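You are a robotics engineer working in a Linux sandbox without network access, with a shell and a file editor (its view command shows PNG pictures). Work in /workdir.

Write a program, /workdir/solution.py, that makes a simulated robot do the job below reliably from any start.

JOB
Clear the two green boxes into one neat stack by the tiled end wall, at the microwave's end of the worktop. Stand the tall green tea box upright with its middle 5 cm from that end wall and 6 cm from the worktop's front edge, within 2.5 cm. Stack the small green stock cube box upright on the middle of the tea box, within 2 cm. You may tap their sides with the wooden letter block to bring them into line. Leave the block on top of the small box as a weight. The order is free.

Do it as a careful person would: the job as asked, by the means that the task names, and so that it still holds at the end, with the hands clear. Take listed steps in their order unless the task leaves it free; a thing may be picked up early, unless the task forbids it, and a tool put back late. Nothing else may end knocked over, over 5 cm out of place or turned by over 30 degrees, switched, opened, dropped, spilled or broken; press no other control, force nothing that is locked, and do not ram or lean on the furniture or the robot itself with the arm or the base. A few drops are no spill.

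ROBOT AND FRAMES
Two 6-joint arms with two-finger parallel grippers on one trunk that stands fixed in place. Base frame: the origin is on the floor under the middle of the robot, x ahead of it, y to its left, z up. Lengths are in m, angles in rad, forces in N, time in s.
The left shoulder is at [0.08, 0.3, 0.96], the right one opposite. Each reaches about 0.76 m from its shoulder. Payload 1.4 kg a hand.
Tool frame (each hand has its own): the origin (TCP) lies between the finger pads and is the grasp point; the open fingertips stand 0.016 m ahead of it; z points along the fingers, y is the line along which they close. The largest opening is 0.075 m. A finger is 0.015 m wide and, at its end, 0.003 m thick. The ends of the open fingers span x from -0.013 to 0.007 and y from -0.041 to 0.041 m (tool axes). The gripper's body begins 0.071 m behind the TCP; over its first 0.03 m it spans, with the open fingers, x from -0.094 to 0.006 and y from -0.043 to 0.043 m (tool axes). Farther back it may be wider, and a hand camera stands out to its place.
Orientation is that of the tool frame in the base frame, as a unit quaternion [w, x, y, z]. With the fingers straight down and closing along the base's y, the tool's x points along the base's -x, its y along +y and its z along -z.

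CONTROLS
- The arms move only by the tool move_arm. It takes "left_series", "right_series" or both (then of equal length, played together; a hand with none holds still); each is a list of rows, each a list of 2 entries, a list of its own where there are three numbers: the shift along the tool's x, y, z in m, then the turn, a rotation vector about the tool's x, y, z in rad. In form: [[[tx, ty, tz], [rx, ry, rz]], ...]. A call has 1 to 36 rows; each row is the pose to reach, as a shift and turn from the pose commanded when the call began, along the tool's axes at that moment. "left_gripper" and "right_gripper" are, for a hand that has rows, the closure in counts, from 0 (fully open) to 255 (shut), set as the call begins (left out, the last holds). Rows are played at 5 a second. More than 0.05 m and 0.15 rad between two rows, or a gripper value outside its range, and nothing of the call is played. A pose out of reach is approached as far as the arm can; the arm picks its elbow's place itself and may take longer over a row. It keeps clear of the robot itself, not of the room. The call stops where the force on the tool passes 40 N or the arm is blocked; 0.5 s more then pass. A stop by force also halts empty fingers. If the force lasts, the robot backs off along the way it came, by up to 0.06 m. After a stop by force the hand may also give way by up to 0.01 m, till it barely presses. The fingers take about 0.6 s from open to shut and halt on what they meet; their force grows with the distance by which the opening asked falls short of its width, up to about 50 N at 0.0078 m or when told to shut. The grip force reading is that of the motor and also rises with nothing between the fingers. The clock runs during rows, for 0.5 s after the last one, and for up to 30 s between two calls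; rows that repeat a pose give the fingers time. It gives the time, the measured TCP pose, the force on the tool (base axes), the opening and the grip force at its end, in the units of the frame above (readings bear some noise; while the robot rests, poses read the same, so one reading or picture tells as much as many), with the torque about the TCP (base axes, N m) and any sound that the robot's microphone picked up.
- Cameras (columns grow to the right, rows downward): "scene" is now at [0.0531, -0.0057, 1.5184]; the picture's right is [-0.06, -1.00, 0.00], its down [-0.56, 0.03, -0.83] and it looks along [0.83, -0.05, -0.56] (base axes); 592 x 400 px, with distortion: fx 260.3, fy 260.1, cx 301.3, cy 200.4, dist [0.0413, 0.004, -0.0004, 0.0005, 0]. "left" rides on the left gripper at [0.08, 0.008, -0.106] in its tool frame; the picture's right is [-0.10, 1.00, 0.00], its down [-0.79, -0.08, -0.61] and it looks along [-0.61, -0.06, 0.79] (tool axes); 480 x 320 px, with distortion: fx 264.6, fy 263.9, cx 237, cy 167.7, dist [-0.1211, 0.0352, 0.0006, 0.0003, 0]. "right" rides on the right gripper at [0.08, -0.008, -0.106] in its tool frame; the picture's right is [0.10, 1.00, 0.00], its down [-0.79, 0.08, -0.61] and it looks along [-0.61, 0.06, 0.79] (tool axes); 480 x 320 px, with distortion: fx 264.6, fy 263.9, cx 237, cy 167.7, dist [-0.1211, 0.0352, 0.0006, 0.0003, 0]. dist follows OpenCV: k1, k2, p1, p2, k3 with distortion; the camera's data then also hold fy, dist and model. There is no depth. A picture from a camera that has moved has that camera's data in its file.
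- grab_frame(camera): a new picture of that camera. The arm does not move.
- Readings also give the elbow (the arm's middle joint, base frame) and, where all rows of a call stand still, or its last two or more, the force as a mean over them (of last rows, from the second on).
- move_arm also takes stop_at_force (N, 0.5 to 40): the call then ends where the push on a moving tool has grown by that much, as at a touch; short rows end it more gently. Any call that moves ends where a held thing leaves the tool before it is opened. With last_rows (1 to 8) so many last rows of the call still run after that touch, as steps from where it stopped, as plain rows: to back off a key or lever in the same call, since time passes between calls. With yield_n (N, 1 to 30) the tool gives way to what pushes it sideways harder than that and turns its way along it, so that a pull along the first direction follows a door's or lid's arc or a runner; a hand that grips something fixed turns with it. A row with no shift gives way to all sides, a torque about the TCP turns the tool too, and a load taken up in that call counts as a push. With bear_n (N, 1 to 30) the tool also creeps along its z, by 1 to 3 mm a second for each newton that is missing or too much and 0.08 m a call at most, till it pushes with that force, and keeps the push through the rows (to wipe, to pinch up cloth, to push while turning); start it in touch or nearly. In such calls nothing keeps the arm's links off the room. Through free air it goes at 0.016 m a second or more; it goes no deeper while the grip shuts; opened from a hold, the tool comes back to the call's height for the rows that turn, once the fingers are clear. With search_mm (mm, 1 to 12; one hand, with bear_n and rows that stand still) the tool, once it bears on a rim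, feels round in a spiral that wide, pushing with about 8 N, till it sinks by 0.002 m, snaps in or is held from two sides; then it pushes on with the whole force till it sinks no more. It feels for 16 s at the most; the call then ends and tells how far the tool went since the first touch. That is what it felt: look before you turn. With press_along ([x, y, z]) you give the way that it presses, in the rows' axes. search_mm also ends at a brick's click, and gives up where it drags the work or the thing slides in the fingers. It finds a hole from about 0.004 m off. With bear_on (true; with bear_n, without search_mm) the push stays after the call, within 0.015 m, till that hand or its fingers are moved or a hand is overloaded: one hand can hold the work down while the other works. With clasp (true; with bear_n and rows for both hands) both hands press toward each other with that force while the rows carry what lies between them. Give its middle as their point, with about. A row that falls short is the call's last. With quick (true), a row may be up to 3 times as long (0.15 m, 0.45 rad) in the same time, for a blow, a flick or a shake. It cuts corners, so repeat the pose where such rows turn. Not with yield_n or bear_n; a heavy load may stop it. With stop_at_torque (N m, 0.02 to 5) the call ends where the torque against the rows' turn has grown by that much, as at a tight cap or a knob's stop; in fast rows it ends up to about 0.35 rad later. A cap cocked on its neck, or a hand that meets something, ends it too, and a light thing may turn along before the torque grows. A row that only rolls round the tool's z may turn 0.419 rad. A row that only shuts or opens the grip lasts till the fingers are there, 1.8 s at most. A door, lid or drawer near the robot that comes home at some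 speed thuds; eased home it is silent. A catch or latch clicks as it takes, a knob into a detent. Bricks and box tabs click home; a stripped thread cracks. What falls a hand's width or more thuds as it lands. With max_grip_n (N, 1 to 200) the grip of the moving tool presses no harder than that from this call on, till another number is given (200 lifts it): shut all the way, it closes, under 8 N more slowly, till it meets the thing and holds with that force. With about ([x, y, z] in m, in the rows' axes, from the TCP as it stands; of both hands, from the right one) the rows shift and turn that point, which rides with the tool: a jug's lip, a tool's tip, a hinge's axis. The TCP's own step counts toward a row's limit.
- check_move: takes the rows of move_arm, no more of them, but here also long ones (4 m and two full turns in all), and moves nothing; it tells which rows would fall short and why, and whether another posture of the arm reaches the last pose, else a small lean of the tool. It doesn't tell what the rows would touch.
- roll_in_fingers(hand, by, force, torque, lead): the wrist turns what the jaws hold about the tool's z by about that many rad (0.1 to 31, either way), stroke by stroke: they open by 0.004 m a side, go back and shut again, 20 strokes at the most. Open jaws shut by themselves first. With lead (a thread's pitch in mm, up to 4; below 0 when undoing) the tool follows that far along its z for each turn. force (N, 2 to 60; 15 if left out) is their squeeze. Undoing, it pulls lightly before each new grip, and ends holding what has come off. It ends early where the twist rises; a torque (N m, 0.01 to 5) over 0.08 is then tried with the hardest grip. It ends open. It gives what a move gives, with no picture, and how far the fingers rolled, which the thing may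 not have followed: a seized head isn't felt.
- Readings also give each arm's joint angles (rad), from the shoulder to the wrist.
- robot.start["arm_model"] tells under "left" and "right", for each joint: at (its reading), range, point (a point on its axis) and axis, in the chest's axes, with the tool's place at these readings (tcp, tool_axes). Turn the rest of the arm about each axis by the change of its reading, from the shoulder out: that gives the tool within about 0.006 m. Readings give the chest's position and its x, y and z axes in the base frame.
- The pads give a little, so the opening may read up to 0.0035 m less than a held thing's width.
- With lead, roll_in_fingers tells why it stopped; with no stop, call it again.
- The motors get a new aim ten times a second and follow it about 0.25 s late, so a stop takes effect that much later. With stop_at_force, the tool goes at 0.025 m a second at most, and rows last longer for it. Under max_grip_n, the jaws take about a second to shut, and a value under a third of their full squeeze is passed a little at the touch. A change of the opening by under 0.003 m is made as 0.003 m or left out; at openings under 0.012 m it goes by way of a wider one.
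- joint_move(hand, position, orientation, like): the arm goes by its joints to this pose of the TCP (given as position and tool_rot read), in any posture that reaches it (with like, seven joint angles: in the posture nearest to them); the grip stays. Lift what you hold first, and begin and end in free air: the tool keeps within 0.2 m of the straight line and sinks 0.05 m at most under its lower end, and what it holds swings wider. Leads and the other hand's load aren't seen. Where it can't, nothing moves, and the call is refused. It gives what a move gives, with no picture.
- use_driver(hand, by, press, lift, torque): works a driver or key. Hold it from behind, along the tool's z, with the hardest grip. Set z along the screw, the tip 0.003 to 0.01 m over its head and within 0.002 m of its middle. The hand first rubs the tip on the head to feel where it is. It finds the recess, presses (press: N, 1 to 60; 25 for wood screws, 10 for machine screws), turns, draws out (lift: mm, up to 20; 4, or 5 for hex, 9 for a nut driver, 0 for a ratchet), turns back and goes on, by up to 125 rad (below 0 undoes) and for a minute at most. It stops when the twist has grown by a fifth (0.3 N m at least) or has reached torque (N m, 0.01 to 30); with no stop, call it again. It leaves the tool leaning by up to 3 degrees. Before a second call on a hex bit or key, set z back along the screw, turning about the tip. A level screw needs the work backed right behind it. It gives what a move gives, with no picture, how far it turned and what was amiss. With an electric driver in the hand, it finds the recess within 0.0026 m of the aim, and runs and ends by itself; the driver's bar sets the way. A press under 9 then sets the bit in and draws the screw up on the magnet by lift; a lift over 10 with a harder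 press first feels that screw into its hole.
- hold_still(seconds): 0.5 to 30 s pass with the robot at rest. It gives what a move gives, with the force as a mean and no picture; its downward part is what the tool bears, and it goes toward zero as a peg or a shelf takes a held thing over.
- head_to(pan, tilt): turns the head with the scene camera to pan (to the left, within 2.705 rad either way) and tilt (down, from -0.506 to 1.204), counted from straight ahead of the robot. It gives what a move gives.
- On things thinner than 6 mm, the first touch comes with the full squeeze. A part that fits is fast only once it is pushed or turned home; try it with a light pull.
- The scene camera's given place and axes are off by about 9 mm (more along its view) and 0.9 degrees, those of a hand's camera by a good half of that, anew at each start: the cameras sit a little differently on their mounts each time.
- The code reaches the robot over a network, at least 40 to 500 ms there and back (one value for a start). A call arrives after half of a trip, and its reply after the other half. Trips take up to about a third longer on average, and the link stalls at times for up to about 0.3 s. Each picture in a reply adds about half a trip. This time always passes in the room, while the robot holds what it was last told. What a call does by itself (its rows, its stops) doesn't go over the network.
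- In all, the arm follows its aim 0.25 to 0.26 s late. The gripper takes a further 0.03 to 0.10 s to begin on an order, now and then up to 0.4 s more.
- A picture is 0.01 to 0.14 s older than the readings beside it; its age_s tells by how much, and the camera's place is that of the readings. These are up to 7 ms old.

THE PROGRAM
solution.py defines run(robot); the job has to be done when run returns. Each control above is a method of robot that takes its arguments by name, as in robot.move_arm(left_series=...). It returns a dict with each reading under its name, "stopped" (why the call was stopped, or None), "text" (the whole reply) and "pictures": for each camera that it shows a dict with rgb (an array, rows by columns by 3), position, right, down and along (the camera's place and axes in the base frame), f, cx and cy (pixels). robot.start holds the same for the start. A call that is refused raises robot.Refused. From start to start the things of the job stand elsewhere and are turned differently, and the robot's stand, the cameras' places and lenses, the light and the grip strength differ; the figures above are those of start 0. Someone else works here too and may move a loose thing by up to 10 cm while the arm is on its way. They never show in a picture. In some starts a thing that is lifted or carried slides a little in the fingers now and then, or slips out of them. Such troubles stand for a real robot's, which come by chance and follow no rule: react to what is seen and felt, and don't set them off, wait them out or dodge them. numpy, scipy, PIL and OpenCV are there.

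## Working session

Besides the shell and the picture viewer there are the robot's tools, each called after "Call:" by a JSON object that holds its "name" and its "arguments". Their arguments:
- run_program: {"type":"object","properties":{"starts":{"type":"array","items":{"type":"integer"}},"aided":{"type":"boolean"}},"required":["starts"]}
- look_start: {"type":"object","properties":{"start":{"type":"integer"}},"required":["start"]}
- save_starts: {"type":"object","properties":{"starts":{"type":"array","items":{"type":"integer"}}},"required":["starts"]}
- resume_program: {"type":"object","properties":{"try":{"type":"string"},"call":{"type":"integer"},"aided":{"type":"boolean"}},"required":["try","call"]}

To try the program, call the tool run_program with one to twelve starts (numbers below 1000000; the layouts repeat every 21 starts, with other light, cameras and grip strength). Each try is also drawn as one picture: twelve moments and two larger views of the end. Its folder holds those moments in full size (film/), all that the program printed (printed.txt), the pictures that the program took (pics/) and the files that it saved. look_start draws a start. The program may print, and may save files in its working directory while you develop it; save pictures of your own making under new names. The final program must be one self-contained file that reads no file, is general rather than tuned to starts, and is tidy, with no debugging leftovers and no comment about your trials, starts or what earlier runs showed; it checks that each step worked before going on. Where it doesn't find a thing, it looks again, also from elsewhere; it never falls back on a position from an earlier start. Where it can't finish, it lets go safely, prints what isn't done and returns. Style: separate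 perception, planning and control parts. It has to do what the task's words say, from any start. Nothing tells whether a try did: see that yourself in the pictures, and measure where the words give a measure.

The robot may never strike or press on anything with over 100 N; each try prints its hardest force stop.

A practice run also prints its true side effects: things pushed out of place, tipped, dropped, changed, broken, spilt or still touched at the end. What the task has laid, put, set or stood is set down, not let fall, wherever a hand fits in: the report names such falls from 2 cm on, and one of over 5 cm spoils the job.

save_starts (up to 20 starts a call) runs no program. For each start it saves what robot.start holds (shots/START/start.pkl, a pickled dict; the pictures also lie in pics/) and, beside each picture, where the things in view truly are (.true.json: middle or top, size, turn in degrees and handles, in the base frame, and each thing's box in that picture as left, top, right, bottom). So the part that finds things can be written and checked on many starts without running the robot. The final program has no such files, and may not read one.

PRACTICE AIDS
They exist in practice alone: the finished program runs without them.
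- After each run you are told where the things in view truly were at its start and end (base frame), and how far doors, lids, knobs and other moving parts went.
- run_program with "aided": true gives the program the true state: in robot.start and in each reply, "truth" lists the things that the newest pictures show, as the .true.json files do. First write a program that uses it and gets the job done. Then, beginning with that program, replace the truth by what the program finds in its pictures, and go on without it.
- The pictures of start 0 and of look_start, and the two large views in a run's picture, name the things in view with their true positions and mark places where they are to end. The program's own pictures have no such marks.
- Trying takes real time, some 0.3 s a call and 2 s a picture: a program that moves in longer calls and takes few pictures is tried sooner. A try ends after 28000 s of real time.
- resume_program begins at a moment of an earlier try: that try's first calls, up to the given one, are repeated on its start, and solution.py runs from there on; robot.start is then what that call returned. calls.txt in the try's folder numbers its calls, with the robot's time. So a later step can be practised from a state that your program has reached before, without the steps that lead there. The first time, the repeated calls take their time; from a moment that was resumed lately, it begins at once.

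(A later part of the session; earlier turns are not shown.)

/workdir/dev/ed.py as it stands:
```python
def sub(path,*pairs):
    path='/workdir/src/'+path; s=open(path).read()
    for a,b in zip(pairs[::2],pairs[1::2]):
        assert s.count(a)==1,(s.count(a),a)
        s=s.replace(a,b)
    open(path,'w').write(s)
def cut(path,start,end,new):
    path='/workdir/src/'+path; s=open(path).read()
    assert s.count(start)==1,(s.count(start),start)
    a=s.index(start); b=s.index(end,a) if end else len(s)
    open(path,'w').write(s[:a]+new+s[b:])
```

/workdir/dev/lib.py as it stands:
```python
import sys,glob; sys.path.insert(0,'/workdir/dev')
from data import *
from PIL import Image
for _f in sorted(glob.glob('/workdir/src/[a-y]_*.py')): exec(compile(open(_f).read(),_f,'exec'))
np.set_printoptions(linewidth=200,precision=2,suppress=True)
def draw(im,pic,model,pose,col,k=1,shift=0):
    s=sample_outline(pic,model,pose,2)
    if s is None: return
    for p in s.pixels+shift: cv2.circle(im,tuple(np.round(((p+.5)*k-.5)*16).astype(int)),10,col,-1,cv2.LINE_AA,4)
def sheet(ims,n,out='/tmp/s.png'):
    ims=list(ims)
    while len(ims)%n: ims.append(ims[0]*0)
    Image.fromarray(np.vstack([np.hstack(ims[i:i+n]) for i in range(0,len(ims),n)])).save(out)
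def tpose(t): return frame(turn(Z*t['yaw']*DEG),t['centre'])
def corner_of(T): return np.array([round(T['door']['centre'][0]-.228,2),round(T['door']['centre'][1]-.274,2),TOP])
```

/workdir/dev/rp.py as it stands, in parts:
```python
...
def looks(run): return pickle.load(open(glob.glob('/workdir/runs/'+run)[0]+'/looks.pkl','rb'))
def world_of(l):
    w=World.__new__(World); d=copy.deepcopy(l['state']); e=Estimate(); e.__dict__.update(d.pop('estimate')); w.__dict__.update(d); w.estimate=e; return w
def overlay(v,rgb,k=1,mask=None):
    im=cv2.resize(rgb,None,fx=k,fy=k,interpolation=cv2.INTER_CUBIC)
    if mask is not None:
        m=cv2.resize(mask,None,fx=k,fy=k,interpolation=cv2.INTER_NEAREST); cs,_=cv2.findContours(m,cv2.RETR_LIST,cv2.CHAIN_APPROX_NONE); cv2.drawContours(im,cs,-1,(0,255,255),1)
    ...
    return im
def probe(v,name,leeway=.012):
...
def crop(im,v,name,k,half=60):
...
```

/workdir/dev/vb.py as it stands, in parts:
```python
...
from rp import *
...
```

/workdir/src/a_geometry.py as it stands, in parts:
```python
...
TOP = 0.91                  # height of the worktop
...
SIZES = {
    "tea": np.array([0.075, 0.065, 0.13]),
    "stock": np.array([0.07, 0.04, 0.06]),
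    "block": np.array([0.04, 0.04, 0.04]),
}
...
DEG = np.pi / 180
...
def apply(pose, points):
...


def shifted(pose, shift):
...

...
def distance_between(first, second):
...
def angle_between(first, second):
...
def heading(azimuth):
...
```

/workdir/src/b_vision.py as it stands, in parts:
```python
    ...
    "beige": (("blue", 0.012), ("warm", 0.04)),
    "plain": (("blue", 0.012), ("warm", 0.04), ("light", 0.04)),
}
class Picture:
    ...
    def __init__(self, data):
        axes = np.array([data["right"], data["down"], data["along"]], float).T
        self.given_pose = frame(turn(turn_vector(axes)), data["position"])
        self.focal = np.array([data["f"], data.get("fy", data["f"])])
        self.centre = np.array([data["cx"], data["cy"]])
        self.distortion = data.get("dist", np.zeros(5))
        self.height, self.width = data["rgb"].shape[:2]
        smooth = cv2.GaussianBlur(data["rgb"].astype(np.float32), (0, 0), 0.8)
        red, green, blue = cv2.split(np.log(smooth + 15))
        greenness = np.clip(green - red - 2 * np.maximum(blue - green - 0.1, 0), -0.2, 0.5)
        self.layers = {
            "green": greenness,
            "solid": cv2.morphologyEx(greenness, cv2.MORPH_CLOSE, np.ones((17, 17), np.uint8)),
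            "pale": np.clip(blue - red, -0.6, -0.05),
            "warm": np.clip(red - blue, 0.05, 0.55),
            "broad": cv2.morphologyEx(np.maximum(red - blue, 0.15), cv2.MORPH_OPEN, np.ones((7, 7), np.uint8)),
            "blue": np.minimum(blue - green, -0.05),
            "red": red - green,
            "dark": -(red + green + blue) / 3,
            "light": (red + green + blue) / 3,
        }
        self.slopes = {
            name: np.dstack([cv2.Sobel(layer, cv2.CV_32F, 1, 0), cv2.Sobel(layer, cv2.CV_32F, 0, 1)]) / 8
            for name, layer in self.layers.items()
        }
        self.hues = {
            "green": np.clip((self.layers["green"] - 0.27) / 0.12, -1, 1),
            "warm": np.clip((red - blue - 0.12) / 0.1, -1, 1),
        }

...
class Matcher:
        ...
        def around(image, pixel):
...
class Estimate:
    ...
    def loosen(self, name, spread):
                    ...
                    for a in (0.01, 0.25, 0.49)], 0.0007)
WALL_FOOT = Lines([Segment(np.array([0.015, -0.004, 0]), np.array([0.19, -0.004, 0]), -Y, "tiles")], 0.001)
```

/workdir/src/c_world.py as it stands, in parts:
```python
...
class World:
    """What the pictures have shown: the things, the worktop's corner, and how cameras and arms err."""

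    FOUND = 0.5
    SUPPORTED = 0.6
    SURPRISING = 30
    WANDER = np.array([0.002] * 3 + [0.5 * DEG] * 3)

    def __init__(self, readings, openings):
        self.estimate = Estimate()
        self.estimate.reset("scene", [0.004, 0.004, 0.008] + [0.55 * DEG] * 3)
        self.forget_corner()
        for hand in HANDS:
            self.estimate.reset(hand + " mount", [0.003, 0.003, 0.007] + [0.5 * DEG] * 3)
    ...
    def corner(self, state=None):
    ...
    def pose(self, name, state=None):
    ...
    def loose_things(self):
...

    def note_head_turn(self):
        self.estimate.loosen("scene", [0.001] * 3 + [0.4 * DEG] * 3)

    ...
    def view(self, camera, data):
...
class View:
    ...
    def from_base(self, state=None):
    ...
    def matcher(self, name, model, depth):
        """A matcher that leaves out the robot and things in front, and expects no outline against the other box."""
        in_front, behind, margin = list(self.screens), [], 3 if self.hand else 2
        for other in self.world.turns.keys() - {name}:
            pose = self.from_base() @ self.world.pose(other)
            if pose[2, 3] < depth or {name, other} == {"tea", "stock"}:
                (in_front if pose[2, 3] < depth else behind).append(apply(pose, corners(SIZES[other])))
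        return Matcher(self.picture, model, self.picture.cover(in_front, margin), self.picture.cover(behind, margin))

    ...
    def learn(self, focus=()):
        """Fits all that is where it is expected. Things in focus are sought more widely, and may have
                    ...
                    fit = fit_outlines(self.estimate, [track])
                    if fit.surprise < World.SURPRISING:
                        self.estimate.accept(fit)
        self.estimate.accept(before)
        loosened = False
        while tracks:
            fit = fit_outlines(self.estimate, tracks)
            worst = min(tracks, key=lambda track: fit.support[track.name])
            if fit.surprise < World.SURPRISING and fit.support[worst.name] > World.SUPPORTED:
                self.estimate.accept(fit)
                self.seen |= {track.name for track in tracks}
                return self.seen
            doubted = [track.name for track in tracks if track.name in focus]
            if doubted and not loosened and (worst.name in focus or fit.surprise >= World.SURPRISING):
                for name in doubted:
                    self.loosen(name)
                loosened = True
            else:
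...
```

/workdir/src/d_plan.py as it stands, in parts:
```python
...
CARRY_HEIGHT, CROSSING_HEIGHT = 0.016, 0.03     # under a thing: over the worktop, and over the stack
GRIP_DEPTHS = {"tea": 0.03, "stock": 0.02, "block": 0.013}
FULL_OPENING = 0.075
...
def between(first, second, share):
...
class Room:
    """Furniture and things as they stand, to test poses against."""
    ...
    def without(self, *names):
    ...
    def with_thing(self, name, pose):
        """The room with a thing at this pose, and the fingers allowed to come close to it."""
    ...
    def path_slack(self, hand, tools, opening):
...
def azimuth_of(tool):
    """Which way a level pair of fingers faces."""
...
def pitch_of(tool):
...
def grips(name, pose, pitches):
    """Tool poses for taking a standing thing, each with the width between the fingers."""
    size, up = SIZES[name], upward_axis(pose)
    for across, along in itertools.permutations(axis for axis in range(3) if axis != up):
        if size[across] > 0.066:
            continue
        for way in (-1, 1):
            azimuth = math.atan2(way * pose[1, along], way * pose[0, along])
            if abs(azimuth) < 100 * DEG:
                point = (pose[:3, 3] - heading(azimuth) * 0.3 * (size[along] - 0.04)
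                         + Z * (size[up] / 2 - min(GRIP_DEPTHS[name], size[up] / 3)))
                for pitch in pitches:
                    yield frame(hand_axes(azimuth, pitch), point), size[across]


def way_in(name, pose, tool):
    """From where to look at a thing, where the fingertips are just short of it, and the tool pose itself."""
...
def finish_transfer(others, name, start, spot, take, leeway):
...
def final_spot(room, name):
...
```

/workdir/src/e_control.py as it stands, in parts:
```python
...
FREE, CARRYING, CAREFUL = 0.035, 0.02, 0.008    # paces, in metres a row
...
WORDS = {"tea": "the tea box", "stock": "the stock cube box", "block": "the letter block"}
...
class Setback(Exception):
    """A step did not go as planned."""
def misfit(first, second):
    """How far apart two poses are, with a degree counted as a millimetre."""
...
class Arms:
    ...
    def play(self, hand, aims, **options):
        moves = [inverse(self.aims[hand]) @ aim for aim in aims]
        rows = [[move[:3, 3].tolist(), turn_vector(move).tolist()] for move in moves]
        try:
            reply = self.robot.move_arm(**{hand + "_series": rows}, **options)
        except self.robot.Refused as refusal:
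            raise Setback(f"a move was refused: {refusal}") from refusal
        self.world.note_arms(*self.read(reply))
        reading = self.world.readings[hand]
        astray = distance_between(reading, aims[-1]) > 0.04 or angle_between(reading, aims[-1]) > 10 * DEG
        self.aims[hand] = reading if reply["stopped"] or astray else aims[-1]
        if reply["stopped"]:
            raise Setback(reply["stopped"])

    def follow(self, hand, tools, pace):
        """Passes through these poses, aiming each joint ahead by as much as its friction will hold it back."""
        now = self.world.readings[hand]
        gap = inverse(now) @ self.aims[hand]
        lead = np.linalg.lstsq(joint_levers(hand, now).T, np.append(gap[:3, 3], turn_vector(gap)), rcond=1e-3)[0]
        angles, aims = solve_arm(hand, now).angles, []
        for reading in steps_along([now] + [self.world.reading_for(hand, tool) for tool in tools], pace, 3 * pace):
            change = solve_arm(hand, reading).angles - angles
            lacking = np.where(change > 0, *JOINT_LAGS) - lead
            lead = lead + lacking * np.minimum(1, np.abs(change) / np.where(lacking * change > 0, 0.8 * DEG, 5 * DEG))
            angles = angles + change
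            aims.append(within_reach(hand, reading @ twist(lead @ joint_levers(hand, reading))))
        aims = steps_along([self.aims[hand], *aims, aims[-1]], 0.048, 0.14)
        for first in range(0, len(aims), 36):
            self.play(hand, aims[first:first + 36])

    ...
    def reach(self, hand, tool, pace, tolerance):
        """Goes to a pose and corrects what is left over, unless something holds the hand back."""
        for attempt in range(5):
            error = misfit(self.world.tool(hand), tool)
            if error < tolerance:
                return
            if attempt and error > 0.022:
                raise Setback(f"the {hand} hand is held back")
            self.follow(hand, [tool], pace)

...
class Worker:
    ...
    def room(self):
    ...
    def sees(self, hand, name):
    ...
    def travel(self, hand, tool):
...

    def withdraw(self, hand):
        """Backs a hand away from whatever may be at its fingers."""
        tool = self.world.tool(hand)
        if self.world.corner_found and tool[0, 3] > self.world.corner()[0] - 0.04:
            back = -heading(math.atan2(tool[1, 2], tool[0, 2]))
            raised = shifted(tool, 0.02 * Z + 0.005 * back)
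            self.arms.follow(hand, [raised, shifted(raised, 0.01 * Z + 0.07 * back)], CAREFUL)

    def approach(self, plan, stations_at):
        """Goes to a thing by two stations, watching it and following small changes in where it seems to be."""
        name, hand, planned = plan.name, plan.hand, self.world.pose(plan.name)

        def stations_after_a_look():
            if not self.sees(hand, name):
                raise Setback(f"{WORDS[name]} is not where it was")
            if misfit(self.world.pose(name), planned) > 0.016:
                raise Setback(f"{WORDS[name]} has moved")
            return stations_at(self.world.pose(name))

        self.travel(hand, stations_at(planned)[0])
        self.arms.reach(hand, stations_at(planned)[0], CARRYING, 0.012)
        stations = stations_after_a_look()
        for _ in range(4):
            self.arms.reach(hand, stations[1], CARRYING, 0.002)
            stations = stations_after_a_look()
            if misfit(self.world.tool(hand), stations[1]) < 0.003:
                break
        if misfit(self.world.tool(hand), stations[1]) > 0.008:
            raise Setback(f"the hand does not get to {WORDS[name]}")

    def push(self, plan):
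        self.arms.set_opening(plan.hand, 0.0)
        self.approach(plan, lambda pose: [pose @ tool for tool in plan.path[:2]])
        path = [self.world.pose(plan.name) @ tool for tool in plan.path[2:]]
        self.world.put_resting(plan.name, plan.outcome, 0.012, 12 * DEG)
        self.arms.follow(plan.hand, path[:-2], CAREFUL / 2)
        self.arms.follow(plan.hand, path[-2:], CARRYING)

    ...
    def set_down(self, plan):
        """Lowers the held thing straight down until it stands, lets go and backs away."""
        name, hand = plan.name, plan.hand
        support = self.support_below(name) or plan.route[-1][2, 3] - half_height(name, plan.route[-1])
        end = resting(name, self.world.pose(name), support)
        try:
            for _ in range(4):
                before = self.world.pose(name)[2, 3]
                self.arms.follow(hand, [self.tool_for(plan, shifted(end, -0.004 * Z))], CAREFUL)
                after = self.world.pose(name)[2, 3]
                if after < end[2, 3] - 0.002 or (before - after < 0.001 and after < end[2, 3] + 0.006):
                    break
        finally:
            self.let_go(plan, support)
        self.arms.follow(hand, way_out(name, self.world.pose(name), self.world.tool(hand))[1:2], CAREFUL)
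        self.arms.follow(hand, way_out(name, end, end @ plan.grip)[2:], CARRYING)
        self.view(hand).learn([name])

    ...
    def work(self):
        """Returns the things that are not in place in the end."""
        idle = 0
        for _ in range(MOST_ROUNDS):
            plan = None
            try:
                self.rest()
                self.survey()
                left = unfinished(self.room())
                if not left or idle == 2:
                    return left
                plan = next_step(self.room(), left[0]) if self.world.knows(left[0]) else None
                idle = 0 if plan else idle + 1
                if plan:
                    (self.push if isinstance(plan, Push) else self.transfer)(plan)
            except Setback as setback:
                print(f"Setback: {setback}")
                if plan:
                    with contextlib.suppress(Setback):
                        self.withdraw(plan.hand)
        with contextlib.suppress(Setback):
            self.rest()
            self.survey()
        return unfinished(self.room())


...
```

View /tmp/s.png

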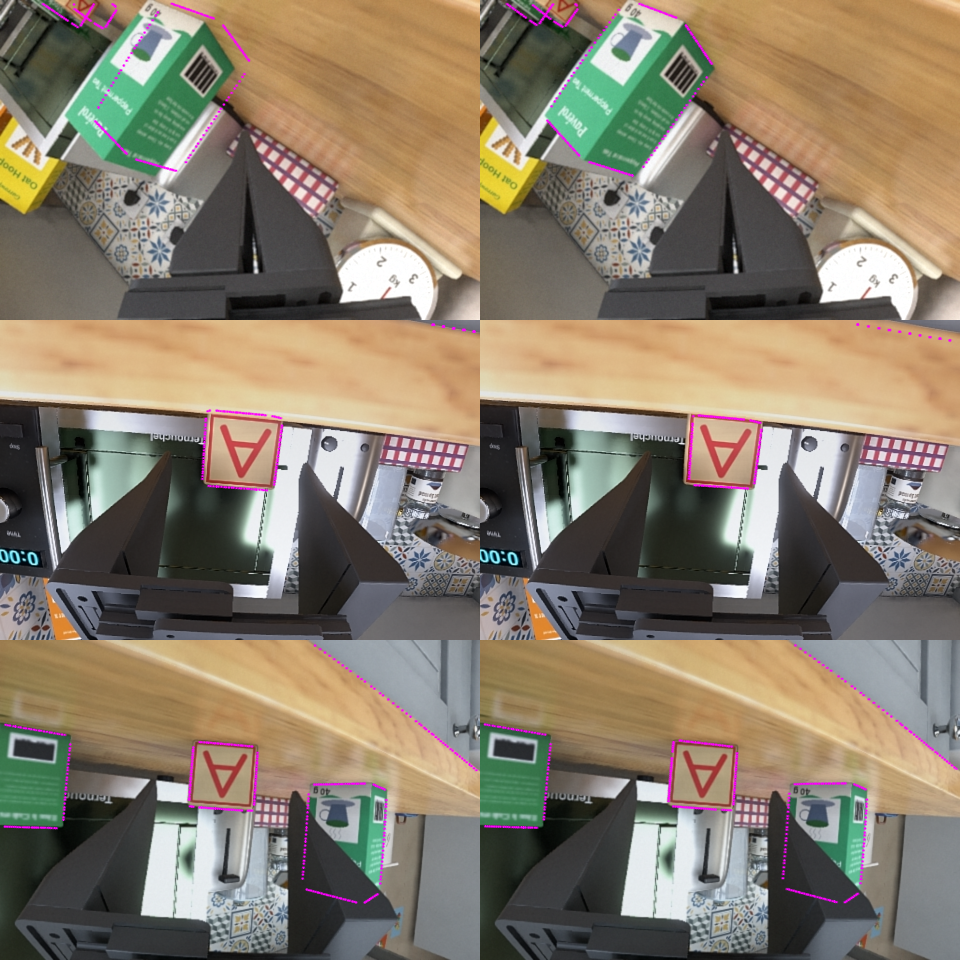

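```bash
cd /workdir/dev; python - <<'E'
from ed import *
sub('b_vision.py','''"light": (red + green + blue) / 3,''','''"light": cv2.morphologyEx(red, cv2.MORPH_CLOSE, np.ones((11, 11), np.uint8)),''')
E
time python t_looks.py '012_*' "not (d.endswith('start7') and i>25)"; python vb.py 012_start7 27 | head
```

```text
/012_start1 55 right block False True True [-1.  8.  0.  0.] [11.  7.  0. -5.]
/012_start1 56 right block False False False [-1.  8.  0.  0.] [-1.  8.  0.  0.]
012_start10 3 scene stock False True True [-9. 19. -0.  1.] [-8. 16. -0.  1.]
012_start11 16 right block False True True [1. 1. 0. 2.] [ 6.  3. -0. -1.]
012_start17 85 scene stock False False False [ 5. -4.  0.  2.] [ 4. -4. -0.  2.]
hand tea  85 seen 1.00 (was 1.00) [4.29 3.32 0.27 1.08]
hand tea held 37 seen 1.00 (was 1.00) [4.08 4.83 2.24 0.67]
hand stock  84 seen 1.00 (was 1.00) [5.41 4.56 0.23 0.92]
hand stock held 52 seen 0.98 (was 1.00) [4.63 4.66 2.95 0.56]
hand block  112 seen 0.99 (was 0.99) [6.02 3.68 0.2  3.16]
hand block held 61 seen 1.00 (was 0.87) [6.08 4.33 1.11 0.73]
scene tea  100 seen 1.00 (was 1.00) [5.29 4.49 0.42 2.05]
scene tea held 16 seen 1.00 (was 1.00) [4.39 5.12 1.86 0.53]
scene stock  84 seen 0.99 (was 0.99) [5.55 4.83 0.17 1.98]
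scene stock held 15 seen 0.33 (was 0.33) [3.69 4.53 1.5  0.81]
scene block  52 seen 1.00 (was 1.00) [5.76 3.73 0.21 2.52]
scene block held 12 seen 0.42 (was 0.50) [5.24 4.05 1.12 1.  ]
  fit [('tea', array([-24, -17]))] sur 52 {'tea': np.float64(1.0)}
  fit [('tea', array([-24, -17])), ('block', array([-1,  0]))] sur 135 {'tea': np.float64(0.69), 'block': np.float64(0.96)}
  fit [('tea', array([-24, -17])), ('block', array([-1,  0]))] sur 24 {'tea': np.float64(1.0), 'block': np.float64(0.92)}
012_start7 27 {'tea', 'block'}
real	1m17.643s
user	2m26.043s
sys	0m3.555s
```

```bash
cd /workdir/dev; python vb.py 012_start1 55 012_start11 16; awk '$1>=155 && $1<=175' ../runs/012_start1/trace.txt | cut -c1-150 | grep -v " move"
```

```text
  fit [('block', array([1, 2]))] sur 23 {'block': np.float64(0.56)}
  fit [('block', array([1, 2]))] sur 23 {'block': np.float64(0.56)}
  fit [('block', array([1, 2]))] sur 9 {'block': np.float64(0.95)}
012_start1 55 {'block'}
  fit [('edge', array([-3,  1]))] sur 1 {'edge': np.float64(1.0)}
  fit [('block', array([-1, -1]))] sur 3 {'block': np.float64(0.62)}
  fit [('edge', array([-3,  1])), ('block', array([-1, -1])), ('tea', array([1, 1])), ('stock', array([-2,  2]))] sur 5 {'edge': np.float64(1.0), 'block': np.float64(0.58), 'tea': np.float64(1.0), 'stock': np.float64(1.0)}
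  fit [('edge', array([-3,  1])), ('block', array([-1, -1])), ('tea', array([1, 1])), ('stock', array([-2,  2]))] sur 7 {'edge': np.float64(1.0), 'block': np.float64(1.0), 'tea': np.float64(1.0), 'stock': np.float64(1.0)}
012_start11 16 {'tea', 'block', 'edge', 'stock'}
155 201.0   look#51 scene ['tea', 'stock', 'block'] -> block,edge,stock,tea | cor[-2 7] te[-0 4 0] 2 st[-1 6 0] 2 bl[-1 8 0] 0
155 201.0 TRANSFER block right az0 p70 to [581 -480 1120] m2 | te[585 -482 975] y165 t0 st[582 -486 1070] y166 t0 bl[609 -189 930] y90 t0
156 203.1     grip r 75 ->75.0 0.2
158 205.6   look#52 right ['block'] -> block,edge | cor[-2 7] te[-0 5 0] 2 st[-1 6 0] 2 bl[-1 8 -0] 0
164 211.8   look#53 right ['block'] -> block | cor[-2 7] te[-0 5 0] 2 st[-1 6 0] 2 bl[-1 8 0] 0
167 214.0   look#54 right ['block'] -> block | cor[-2 7] te[-0 5 0] 2 st[-1 6 0] 2 bl[-1 8 0] 0
169 215.7   look#55 right ['block'] -> block | cor[-2 7] te[-0 5 0] 2 st[-1 6 0] 2 bl[-1 8 0] 0
172 218.6   look#56 right ['block'] ->  | cor[-2 7] te[-0 5 0] 2 st[-1 6 0] 2 bl[-1 8 0] 0
173 223.0     grip r 0 ->39.6 15.8
```

View /tmp/s.png

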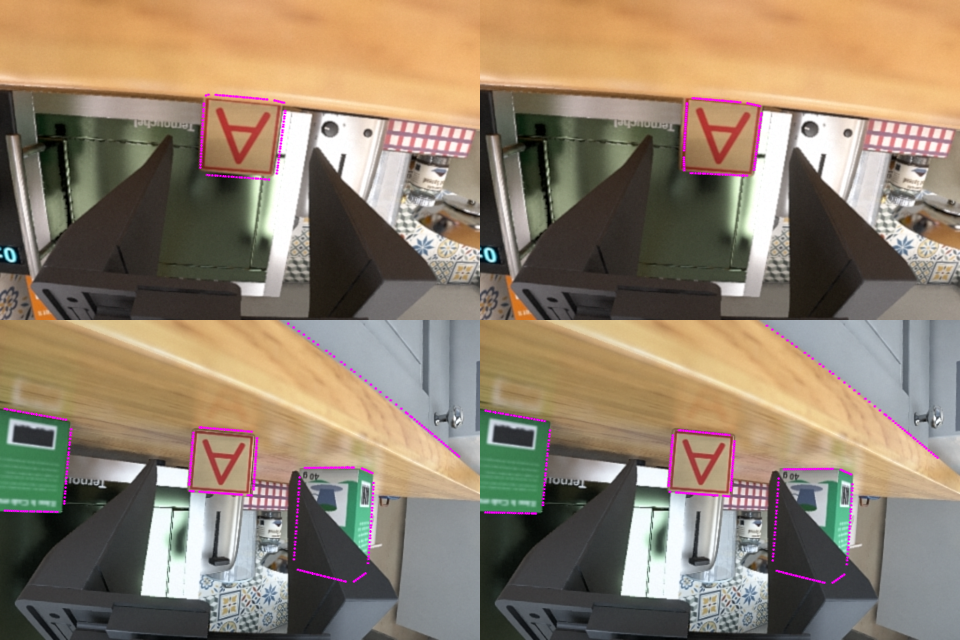

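```bash
cd /workdir/dev; python - <<'E'
from ed import *
sub('b_vision.py','''"plain": (("blue", 0.012), ("warm", 0.04), ("light", 0.04)),''','''"plain": (("bare", 0.012), ("broad", 0.04), ("light", 0.04)),''',
'''            "red": red - green,
''','''            "bare": cv2.morphologyEx(np.minimum(blue - green, -0.05), cv2.MORPH_OPEN, np.ones((9, 9), np.uint8)),
            "red": red - green,
''')
E
time python t_looks.py '01[012]_*' "l['cam']!='scene' and l['acts'][0][1]==['block']"
```

```text
/011_start2 59 right block False False True [ 3.  0. -0. -0.] [ 3.  0. -0. -0.]
/011_start6 100 right block False True True [2. 3. 0. 1.] [  8. -10.   0.   3.]
/012_start1 55 right block False True True [-1.  8.  0.  0.] [12.  9.  0. -1.]
/012_start1 56 right block False False False [-1.  8.  0.  0.] [-1.  8.  0.  0.]
hand block  240 seen 0.99 (was 0.99) [4.91 3.42 0.25 2.37]
hand block held 124 seen 0.98 (was 0.92) [5.28 3.82 2.8  0.75]
real	0m37.512s
user	1m6.528s
sys	0m1.602s
```

```bash
cd /workdir/dev; cat > /tmp/v2.py <<'E'
import sys; sys.path.insert(0,'/workdir/dev')
from rp import *
ims=[]
for run,i in (('012_start1',55),('011_start6',100),('011_start2',59)):
    l=looks(run)[i]; w=world_of(l); v=w.view(l['cam'],l['data']); print(probe(v,'block'))
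    ims.append(crop(overlay(v,l['data']['rgb'].copy(),2),v,'block',2,65)); v.learn(['block'])
    for n,k in (('bare',500),('broad',250),('light',120)):
        a=v.picture.layers[n]; a=np.clip(128+(a-np.median(a))*k,0,255).astype(np.uint8); ims.append(crop(overlay(v,np.dstack([a]*3),2),v,'block',2,65))
sheet(ims,4)
E
python /tmp/v2.py
```

```text
block: score 0.92 shift [1 2] support 0.59 surprise 23
block: score 0.60 shift [-15  -7] support 0.54 surprise 22
block: score 0.72 shift [-2 20] support 0.49 surprise 62
```

View /tmp/s.png

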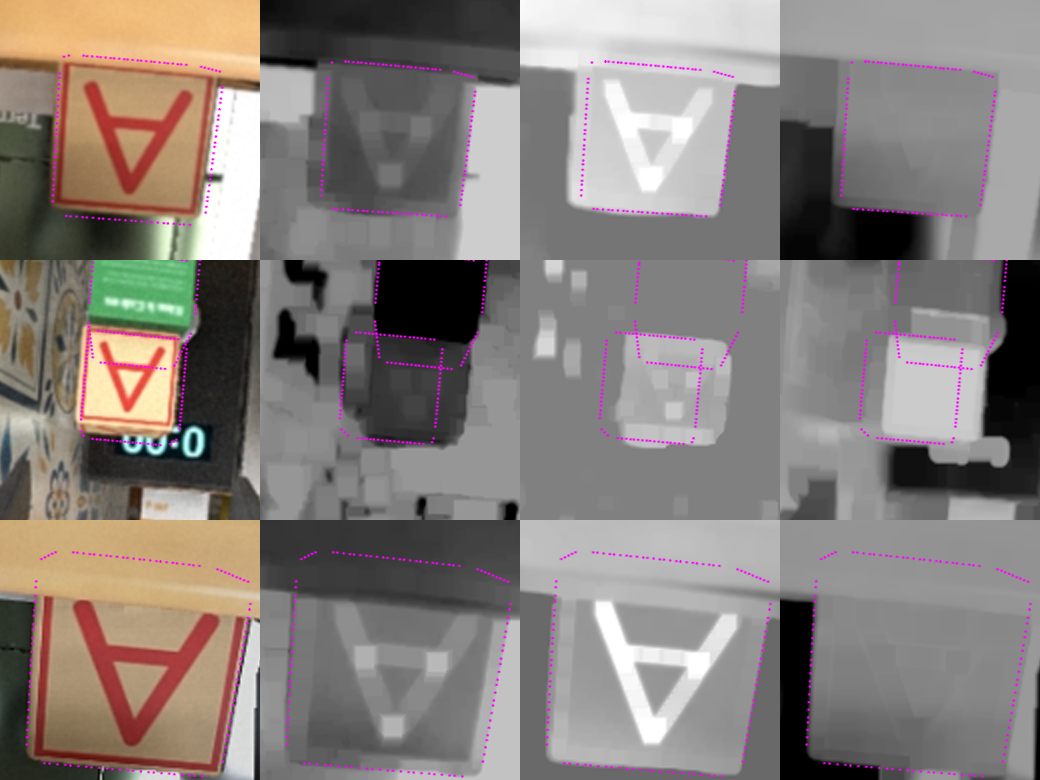

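```bash
cd /workdir/dev; python - <<'E'
from ed import *
sub('c_world.py','''        for other in self.world.turns.keys() - {name}:
''','''        if name in SIZES and self.camera_of(None)[2, 3] < TOP:
            in_front.append(apply(self.from_base(), self.world.corner() + FRONT_FACE))
        for other in self.world.turns.keys() - {name}:
''','''            if fit.surprise < World.SURPRISING and fit.support[worst.name] > World.SUPPORTED:
''','''            needed = World.SURE if loosened and worst.name in focus else World.SUPPORTED
            if fit.surprise < World.SURPRISING and fit.support[worst.name] > needed:
''','''    SUPPORTED = 0.6
''','''    SUPPORTED, SURE = 0.6, 0.75
''','''    def note_head_turn(self):
''','''    def doubt_arm(self, hand):
        self.estimate.loosen(hand + " joints", np.full(6, 0.5 * DEG))

    def note_head_turn(self):
''')
sub('b_vision.py','''WALL_FOOT = ''','''FRONT_FACE = np.array([[0, along, height] for along in (0, 1.1) for height in (0, -0.1)])
WALL_FOOT = ''')
sub('e_control.py','''        reading = self.world.readings[hand]
        astray = distance_between(reading, aims[-1]) > 0.04 or angle_between(reading, aims[-1]) > 10 * DEG
        self.aims[hand] = reading if reply["stopped"] or astray else aims[-1]
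''','''        self.aims[hand] = self.world.readings[hand] if reply["stopped"] else aims[-1]
''','''    def follow(self''','''    def strain(self, hand):
        """How far the aim lies beyond the tool. It grows with the push against whatever holds the tool back."""
        return self.aims[hand][:3, 3] - self.world.readings[hand][:3, 3]

    def follow(self''','''            if attempt and error > 0.022:
''','''            if attempt and (error > 0.022 or np.linalg.norm(self.strain(hand)) > 0.032):
''','''                if after < end[2, 3] - 0.002 or (before - after < 0.001 and after < end[2, 3] + 0.006):
                    break
''','''                halted = before - after < 0.001 and after < end[2, 3] + 0.006
                if halted or after < end[2, 3] - 0.002 or self.arms.strain(hand)[2] < -0.02:
                    break
''')
cut('e_control.py','''    def withdraw(self, hand):''','''    def push(self, plan):''','''    def withdraw(self, hand):
        """Lifts a hand off whatever may be at its fingers, and backs it away."""
        tool = self.world.tool(hand)
        if self.world.corner_found and tool[0, 3] > self.world.corner()[0] - 0.04:
            back = -heading(math.atan2(tool[1, 2], tool[0, 2]))
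            raised = shifted(tool, Z * max(0.02, TOP + 0.085 - tool[2, 3]))
            self.arms.follow(hand, [raised, shifted(raised, 0.01 * Z + 0.07 * back)], CAREFUL)

    def approach(self, plan, stations_at):
        """Goes to a thing by two stations, watching it and following small changes in where it seems to be."""
        name, hand, planned = plan.name, plan.hand, self.world.pose(plan.name)

        def goal_after_a_look():
            if not self.sees(hand, name):
                raise Setback(f"{WORDS[name]} is not where it was")
            if misfit(self.world.pose(name), planned) > 0.016:
                raise Setback(f"{WORDS[name]} has moved")
            return stations_at(self.world.pose(name))[1]

        self.travel(hand, stations_at(planned)[0])
        self.arms.reach(hand, stations_at(planned)[0], CARRYING, 0.012)
        for share in (0.5, 1.0):
            goal = goal_after_a_look()
            self.arms.follow(hand, [between(self.world.tool(hand), goal, share)], CARRYING)
        goal = goal_after_a_look()
        for _ in range(3):
            if misfit(self.world.tool(hand), goal) > 0.003:
                self.arms.reach(hand, goal, CARRYING, 0.0025)
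                goal = goal_after_a_look()
        if misfit(self.world.tool(hand), goal) > 0.008:
            raise Setback(f"the hand does not get to {WORDS[name]}")

''')
sub('e_control.py','''                if plan:
                    with contextlib''','''                if plan:
                    self.world.doubt_arm(plan.hand)
                    with contextlib''')
sub('d_plan.py','GRIP_DEPTHS = {"tea": 0.03, "stock": 0.02, "block": 0.013}','GRIP_DEPTHS = {"tea": 0.03, "stock": 0.024, "block": 0.015}','min(GRIP_DEPTHS[name], size[up] / 3)','min(GRIP_DEPTHS[name], 0.4 * size[up])')
E
time python t_looks.py '01[12]_*' "l['cam']!='scene' and not (d.endswith('start7') and i>25)"; cat t_plan.py; cat > /tmp/p.py <<'E'
import sys; sys.path.insert(0,'/workdir/dev')
from rp import *
w=world_of(looks('012_start1')[52]); room=Room(w.corner(),w.loose_things()); name='block'
start, others = room.things[name], room.without(name); around = others.with_thing(name, start); spot=final_spot(room,name)
for tool,width in grips(name,start,np.arange(44,72,4)*DEG):
    if abs(azimuth_of(tool))<.5:
        s=around.path_slack('right',way_in(name,start,tool),.06); p=finish_transfer(others,name,start,spot,('right',tool,width,.06,1),.02)
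        print(round(pitch_of(tool)/DEG),round(s*1e3,1),p and round(p.merit*1e3,1))
E
python /tmp/p.py
```

```text
/011_start1 62 right tea True False True [ 2.  3. -8. -1.] [ 2.  6. -9. -1.]
/011_start1 97 right stock False True True [ 0.  5.  0. -0.] [0. 8. 0. 7.]
/011_start5 71 left tea True True True [  5.  -8. -14.  -0.] [  4.  -9. -15.  -0.]
/011_start6 100 right block False False True [2. 3. 0. 1.] [2. 3. 0. 1.]
/012_start1 16 right block True False True [ 1.  8. 14.  0.] [ 1. 12. 16.  0.]
hand tea  223 seen 1.00 (was 1.00) [3.44 4.59 0.33 1.27]
hand tea held 65 seen 0.98 (was 1.00) [3.59 4.55 3.09 0.77]
hand stock  159 seen 1.00 (was 1.00) [4.83 4.36 0.24 1.05]
hand stock held 94 seen 0.99 (was 1.00) [4.03 4.1  2.31 0.54]
hand block  183 seen 0.99 (was 0.99) [5.14 3.7  0.22 2.6 ]
hand block held 98 seen 0.99 (was 0.92) [5.54 4.16 2.09 0.7 ]
from lib import *
import time
def simulate(corner,things,verbose=True):
    out=[]; t0=time.time()
    for k in range(14):
        room=Room(corner,dict(things)); todo=unfinished(room)
        if not todo: return True,out,time.time()-t0
        p=next_step(room,todo[0])
        if p is None: return False,out+['STUCK '+todo[0]],time.time()-t0
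        P=things[p.name]
        if isinstance(p,Push):
            a=P@p.path[2]; things[p.name]=p.outcome; z=a[:3,2]
            out.append('PUSH %s az%.0f p%.0f yz%.1f turn%.0f d%s m%.0f'%(p.hand[0],math.atan2(z[1],z[0])/DEG,math.acos(-z[2])/DEG,a[2,1],turn_vector(p.outcome@inverse(P))[2]/DEG,((p.outcome-P)[:2,3]*100).round(),p.merit*1e3))
        else:
            t=P@p.grip; things[p.name]=resting(p.name,p.route[-1],p.route[-1][2,3]-half_height(p.name,p.route[-1]))
            out.append('%s %s az%.0f p%.0f>%s r%d m%.0f'%(p.name[:2],p.hand[0],azimuth_of(t)/DEG,pitch_of(t)/DEG,((p.route[-1][:2,3]-corner[:2])*100).round().astype(int),len(p.route),p.merit*1e3)+(' a%.0f'%((p.route[-3]-p.route[-1])[0,3]*1e3) if p.is_final and p.name!='tea' else ''))
    return False,out+['LOOP'],time.time()-t0
def layouts():
    L={}
    for i,s,T in shots(): L.setdefault(i%21,{}).update(T)
    return L
if __name__=='__main__':
    for i,T in layouts().items():
        th={n:tpose(T[n]) for n in SIZES if n in T}
        if 'stock' not in th: th['stock']=frame(None,corner_of(T)+[.06,.15,.03])
        ok,out,t=simulate(corner_of(T),th); print(i,ok,'%.0fs'%t,' | '.join(o for o in out if '>[16' not in o),flush=True)
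44 0.7 None
48 1.2 None
52 1.7 -11.1
56 2.4 -13.5
60 3.1 -6.5
64 3.8 -0.8
68 4.6 0.6
real	1m33.471s
user	2m45.316s
sys	0m3.717s
```

```bash
cd /workdir; grep -h "TRANSFER.*\(1120\|1070\)\] m" runs/012_*/trace.txt | cut -c10-62 | sort | head -30; cd dev; time python t_plan.py | cut -c1-220
```

```text
 TRANSFER block right az-1 p70 to [580 -485 1120] m5 
 TRANSFER block right az0 p62 to [584 -480 1120] m5 |
 TRANSFER block right az0 p70 to [581 -480 1120] m2 |
 TRANSFER block right az1 p58 to [568 -471 1120] m5 |
 TRANSFER block right az1 p58 to [568 -471 1120] m5 |
 TRANSFER block right az1 p58 to [568 -471 1120] m5 |
 TRANSFER block right az1 p58 to [569 -472 1120] m5 |
 TRANSFER block right az1 p62 to [589 -484 1120] m5 |
 TRANSFER stock right az-1 p58 to [583 -486 1070] m4 
 TRANSFER stock right az0 p56 to [529 -486 1070] m6 |
 TRANSFER stock right az1 p50 to [574 -474 1070] m6 |
 TRANSFER stock right az1 p54 to [587 -481 1070] m6 |
 TRANSFER stock right az1 p58 to [585 -477 1070] m5 |
 TRANSFER stock right az2 p58 to [591 -485 1070] m5 |
 TRANSFER stock right az3 p58 to [585 -489 1070] m5 |
0 True 2s PUSH l az-40 p75 yz-0.7 turn40 d[-1. -6.] m6 | te l az-60 p70>[ 7 55] r3 m3 | te r az-0 p75>[6 6] r3 m6 | st r az0 p56>[6 6] r5 m6 a50 | bl r az-0 p52>[ 7 35] r3 m3 | bl r az-0 p68>[6 6] r5 m5 a35
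1 True 2s te r az5 p75>[6 6] r5 m6 | st r az0 p56>[6 6] r5 m6 a50 | bl r az-0 p52>[ 7 35] r3 m3 | bl r az-0 p68>[6 6] r5 m5 a35
2 True 1s te r az-0 p75>[6 6] r5 m6 | st r az-0 p56>[6 6] r5 m6 a50 | bl r az-0 p52>[6 6] r5 m2 a35
3 True 1s te r az9 p75>[6 6] r4 m5 | st r az0 p56>[6 6] r5 m6 a50 | bl r az-0 p52>[6 6] r5 m2 a35
4 True 2s te l az-5 p70>[ 7 55] r3 m4 | te r az-0 p75>[6 6] r3 m6 | st r az0 p56>[6 6] r5 m6 a50 | bl r az-0 p52>[ 7 35] r3 m3 | bl r az-0 p68>[6 6] r5 m5 a35
5 True 3s PUSH l az-42 p65 yz-0.6 turn30 d[ 1. -4.] m6 | te l az-52 p70>[ 7 55] r3 m3 | te r az-0 p75>[6 6] r3 m6 | st r az0 p56>[6 6] r5 m6 a50 | bl r az0 p52>[ 7 35] r3 m3 | bl r az0 p68>[6 6] r5 m5 a35
6 True 1s PUSH l az-45 p65 yz-0.6 turn20 d[ 0. -3.] m6 | te l az-65 p70>[ 7 47] r3 m3 | te r az-0 p75>[6 6] r3 m6 | st r az0 p56>[6 6] r5 m6 a50 | bl r az-0 p52>[6 6] r5 m2 a35
7 True 2s PUSH l az-46 p65 yz-0.6 turn30 d[ 0. -4.] m6 | te l az-56 p70>[ 7 55] r3 m3 | te r az-0 p75>[6 6] r3 m6 | st r az0 p56>[6 6] r5 m6 a50 | bl r az-0 p52>[ 7 35] r3 m3 | bl r az-0 p68>[6 6] r5 m5 a35
8 True 3s PUSH l az-51 p65 yz-0.6 turn30 d[-0. -4.] m6 | te l az-61 p70>[ 7 55] r3 m3 | te r az-0 p75>[6 6] r3 m6 | st r az0 p56>[6 6] r5 m6 a50 | bl r az-0 p52>[ 7 35] r3 m3 | bl r az-0 p68>[6 6] r5 m5 a35
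9 True 1s te l az0 p70>[ 7 55] r3 m4 | te r az0 p75>[6 6] r3 m6 | st r az0 p56>[6 6] r5 m6 a50 | bl r az-0 p52>[6 6] r5 m2 a35
10 True 2s te l az-10 p70>[ 7 55] r3 m4 | te r az-0 p75>[6 6] r3 m6 | st r az0 p56>[6 6] r5 m6 a50 | bl r az-0 p52>[ 7 35] r3 m3 | bl r az-0 p68>[6 6] r5 m5 a35
11 True 2s te l az-10 p70>[ 7 55] r3 m4 | te r az0 p75>[6 6] r3 m6 | st r az0 p56>[6 6] r5 m6 a50 | bl r az-0 p52>[ 7 35] r3 m3 | bl r az-0 p68>[6 6] r5 m5 a35
12 True 1s PUSH l az-67 p65 yz-0.9 turn30 d[ 0. -4.] m5 | te l az-57 p70>[ 7 55] r3 m3 | te r az-0 p75>[6 6] r3 m6 | st r az0 p56>[6 6] r5 m6 a50 | bl r az0 p52>[6 6] r5 m2 a35
13 True 1s PUSH l az-23 p65 yz-0.6 turn20 d[ 0. -3.] m5 | te l az-63 p70>[ 7 55] r3 m3 | te r az-0 p75>[6 6] r3 m6 | st r az0 p56>[6 6] r5 m6 a50 | bl r az-0 p52>[6 6] r5 m2 a35
14 True 2s PUSH l az-30 p65 yz-0.6 turn40 d[ 1. -6.] m5 | te l az-50 p70>[ 7 55] r3 m3 | te r az0 p75>[6 6] r3 m6 | st r az-0 p56>[6 6] r5 m6 a50 | bl r az-0 p52>[ 7 35] r3 m3 | bl r az-0 p68>[6 6] r5 m5 a35
15 True 3s PUSH l az-53 p75 yz-0.7 turn40 d[ 0. -6.] m6 | te l az-53 p70>[ 7 55] r3 m3 | te r az0 p75>[6 6] r3 m6 | st r az0 p56>[6 6] r5 m6 a50 | bl r az0 p52>[ 7 35] r3 m3 | bl r az0 p68>[6 6] r5 m5 a35
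16 True 2s PUSH l az-40 p65 yz-0.6 turn30 d[ 1. -4.] m6 | te l az-50 p70>[ 7 55] r3 m3 | te r az0 p75>[6 6] r3 m6 | st r az0 p56>[6 6] r5 m6 a50 | bl r az-0 p52>[ 7 35] r3 m3 | bl r az-0 p68>[6 6] r5 m5 a35
17 True 3s PUSH l az-39 p65 yz0.9 turn60 d[ 1. -9.] m2 | te l az-39 p70>[ 7 55] r3 m3 | te r az-0 p75>[6 6] r3 m6 | st r az0 p56>[6 6] r5 m6 a50 | bl r az-0 p52>[ 7 35] r3 m3 | bl r az-0 p68>[6 6] r5 m5 a35
18 True 1s te r az8 p75>[6 6] r5 m5 | st r az0 p56>[6 6] r5 m6 a50 | bl r az-0 p52>[6 6] r5 m2 a35
19 True 2s PUSH l az-46 p65 yz-0.6 turn30 d[ 0. -4.] m6 | te l az-56 p70>[ 7 55] r3 m3 | te r az-0 p75>[6 6] r3 m6 | st r az0 p56>[6 6] r5 m6 a50 | bl r az-0 p52>[ 7 35] r3 m3 | bl r az-0 p68>[6 6] r5 m5 a35
20 True 2s te l az-2 p70>[ 7 55] r3 m4 | te r az0 p75>[6 6] r3 m6 | st r az-0 p56>[6 6] r5 m6 a50 | bl r az-0 p52>[ 7 35] r3 m3 | bl r az-0 p68>[6 6] r5 m5 a35
real	0m39.721s
user	0m39.391s
sys	0m0.102s
```

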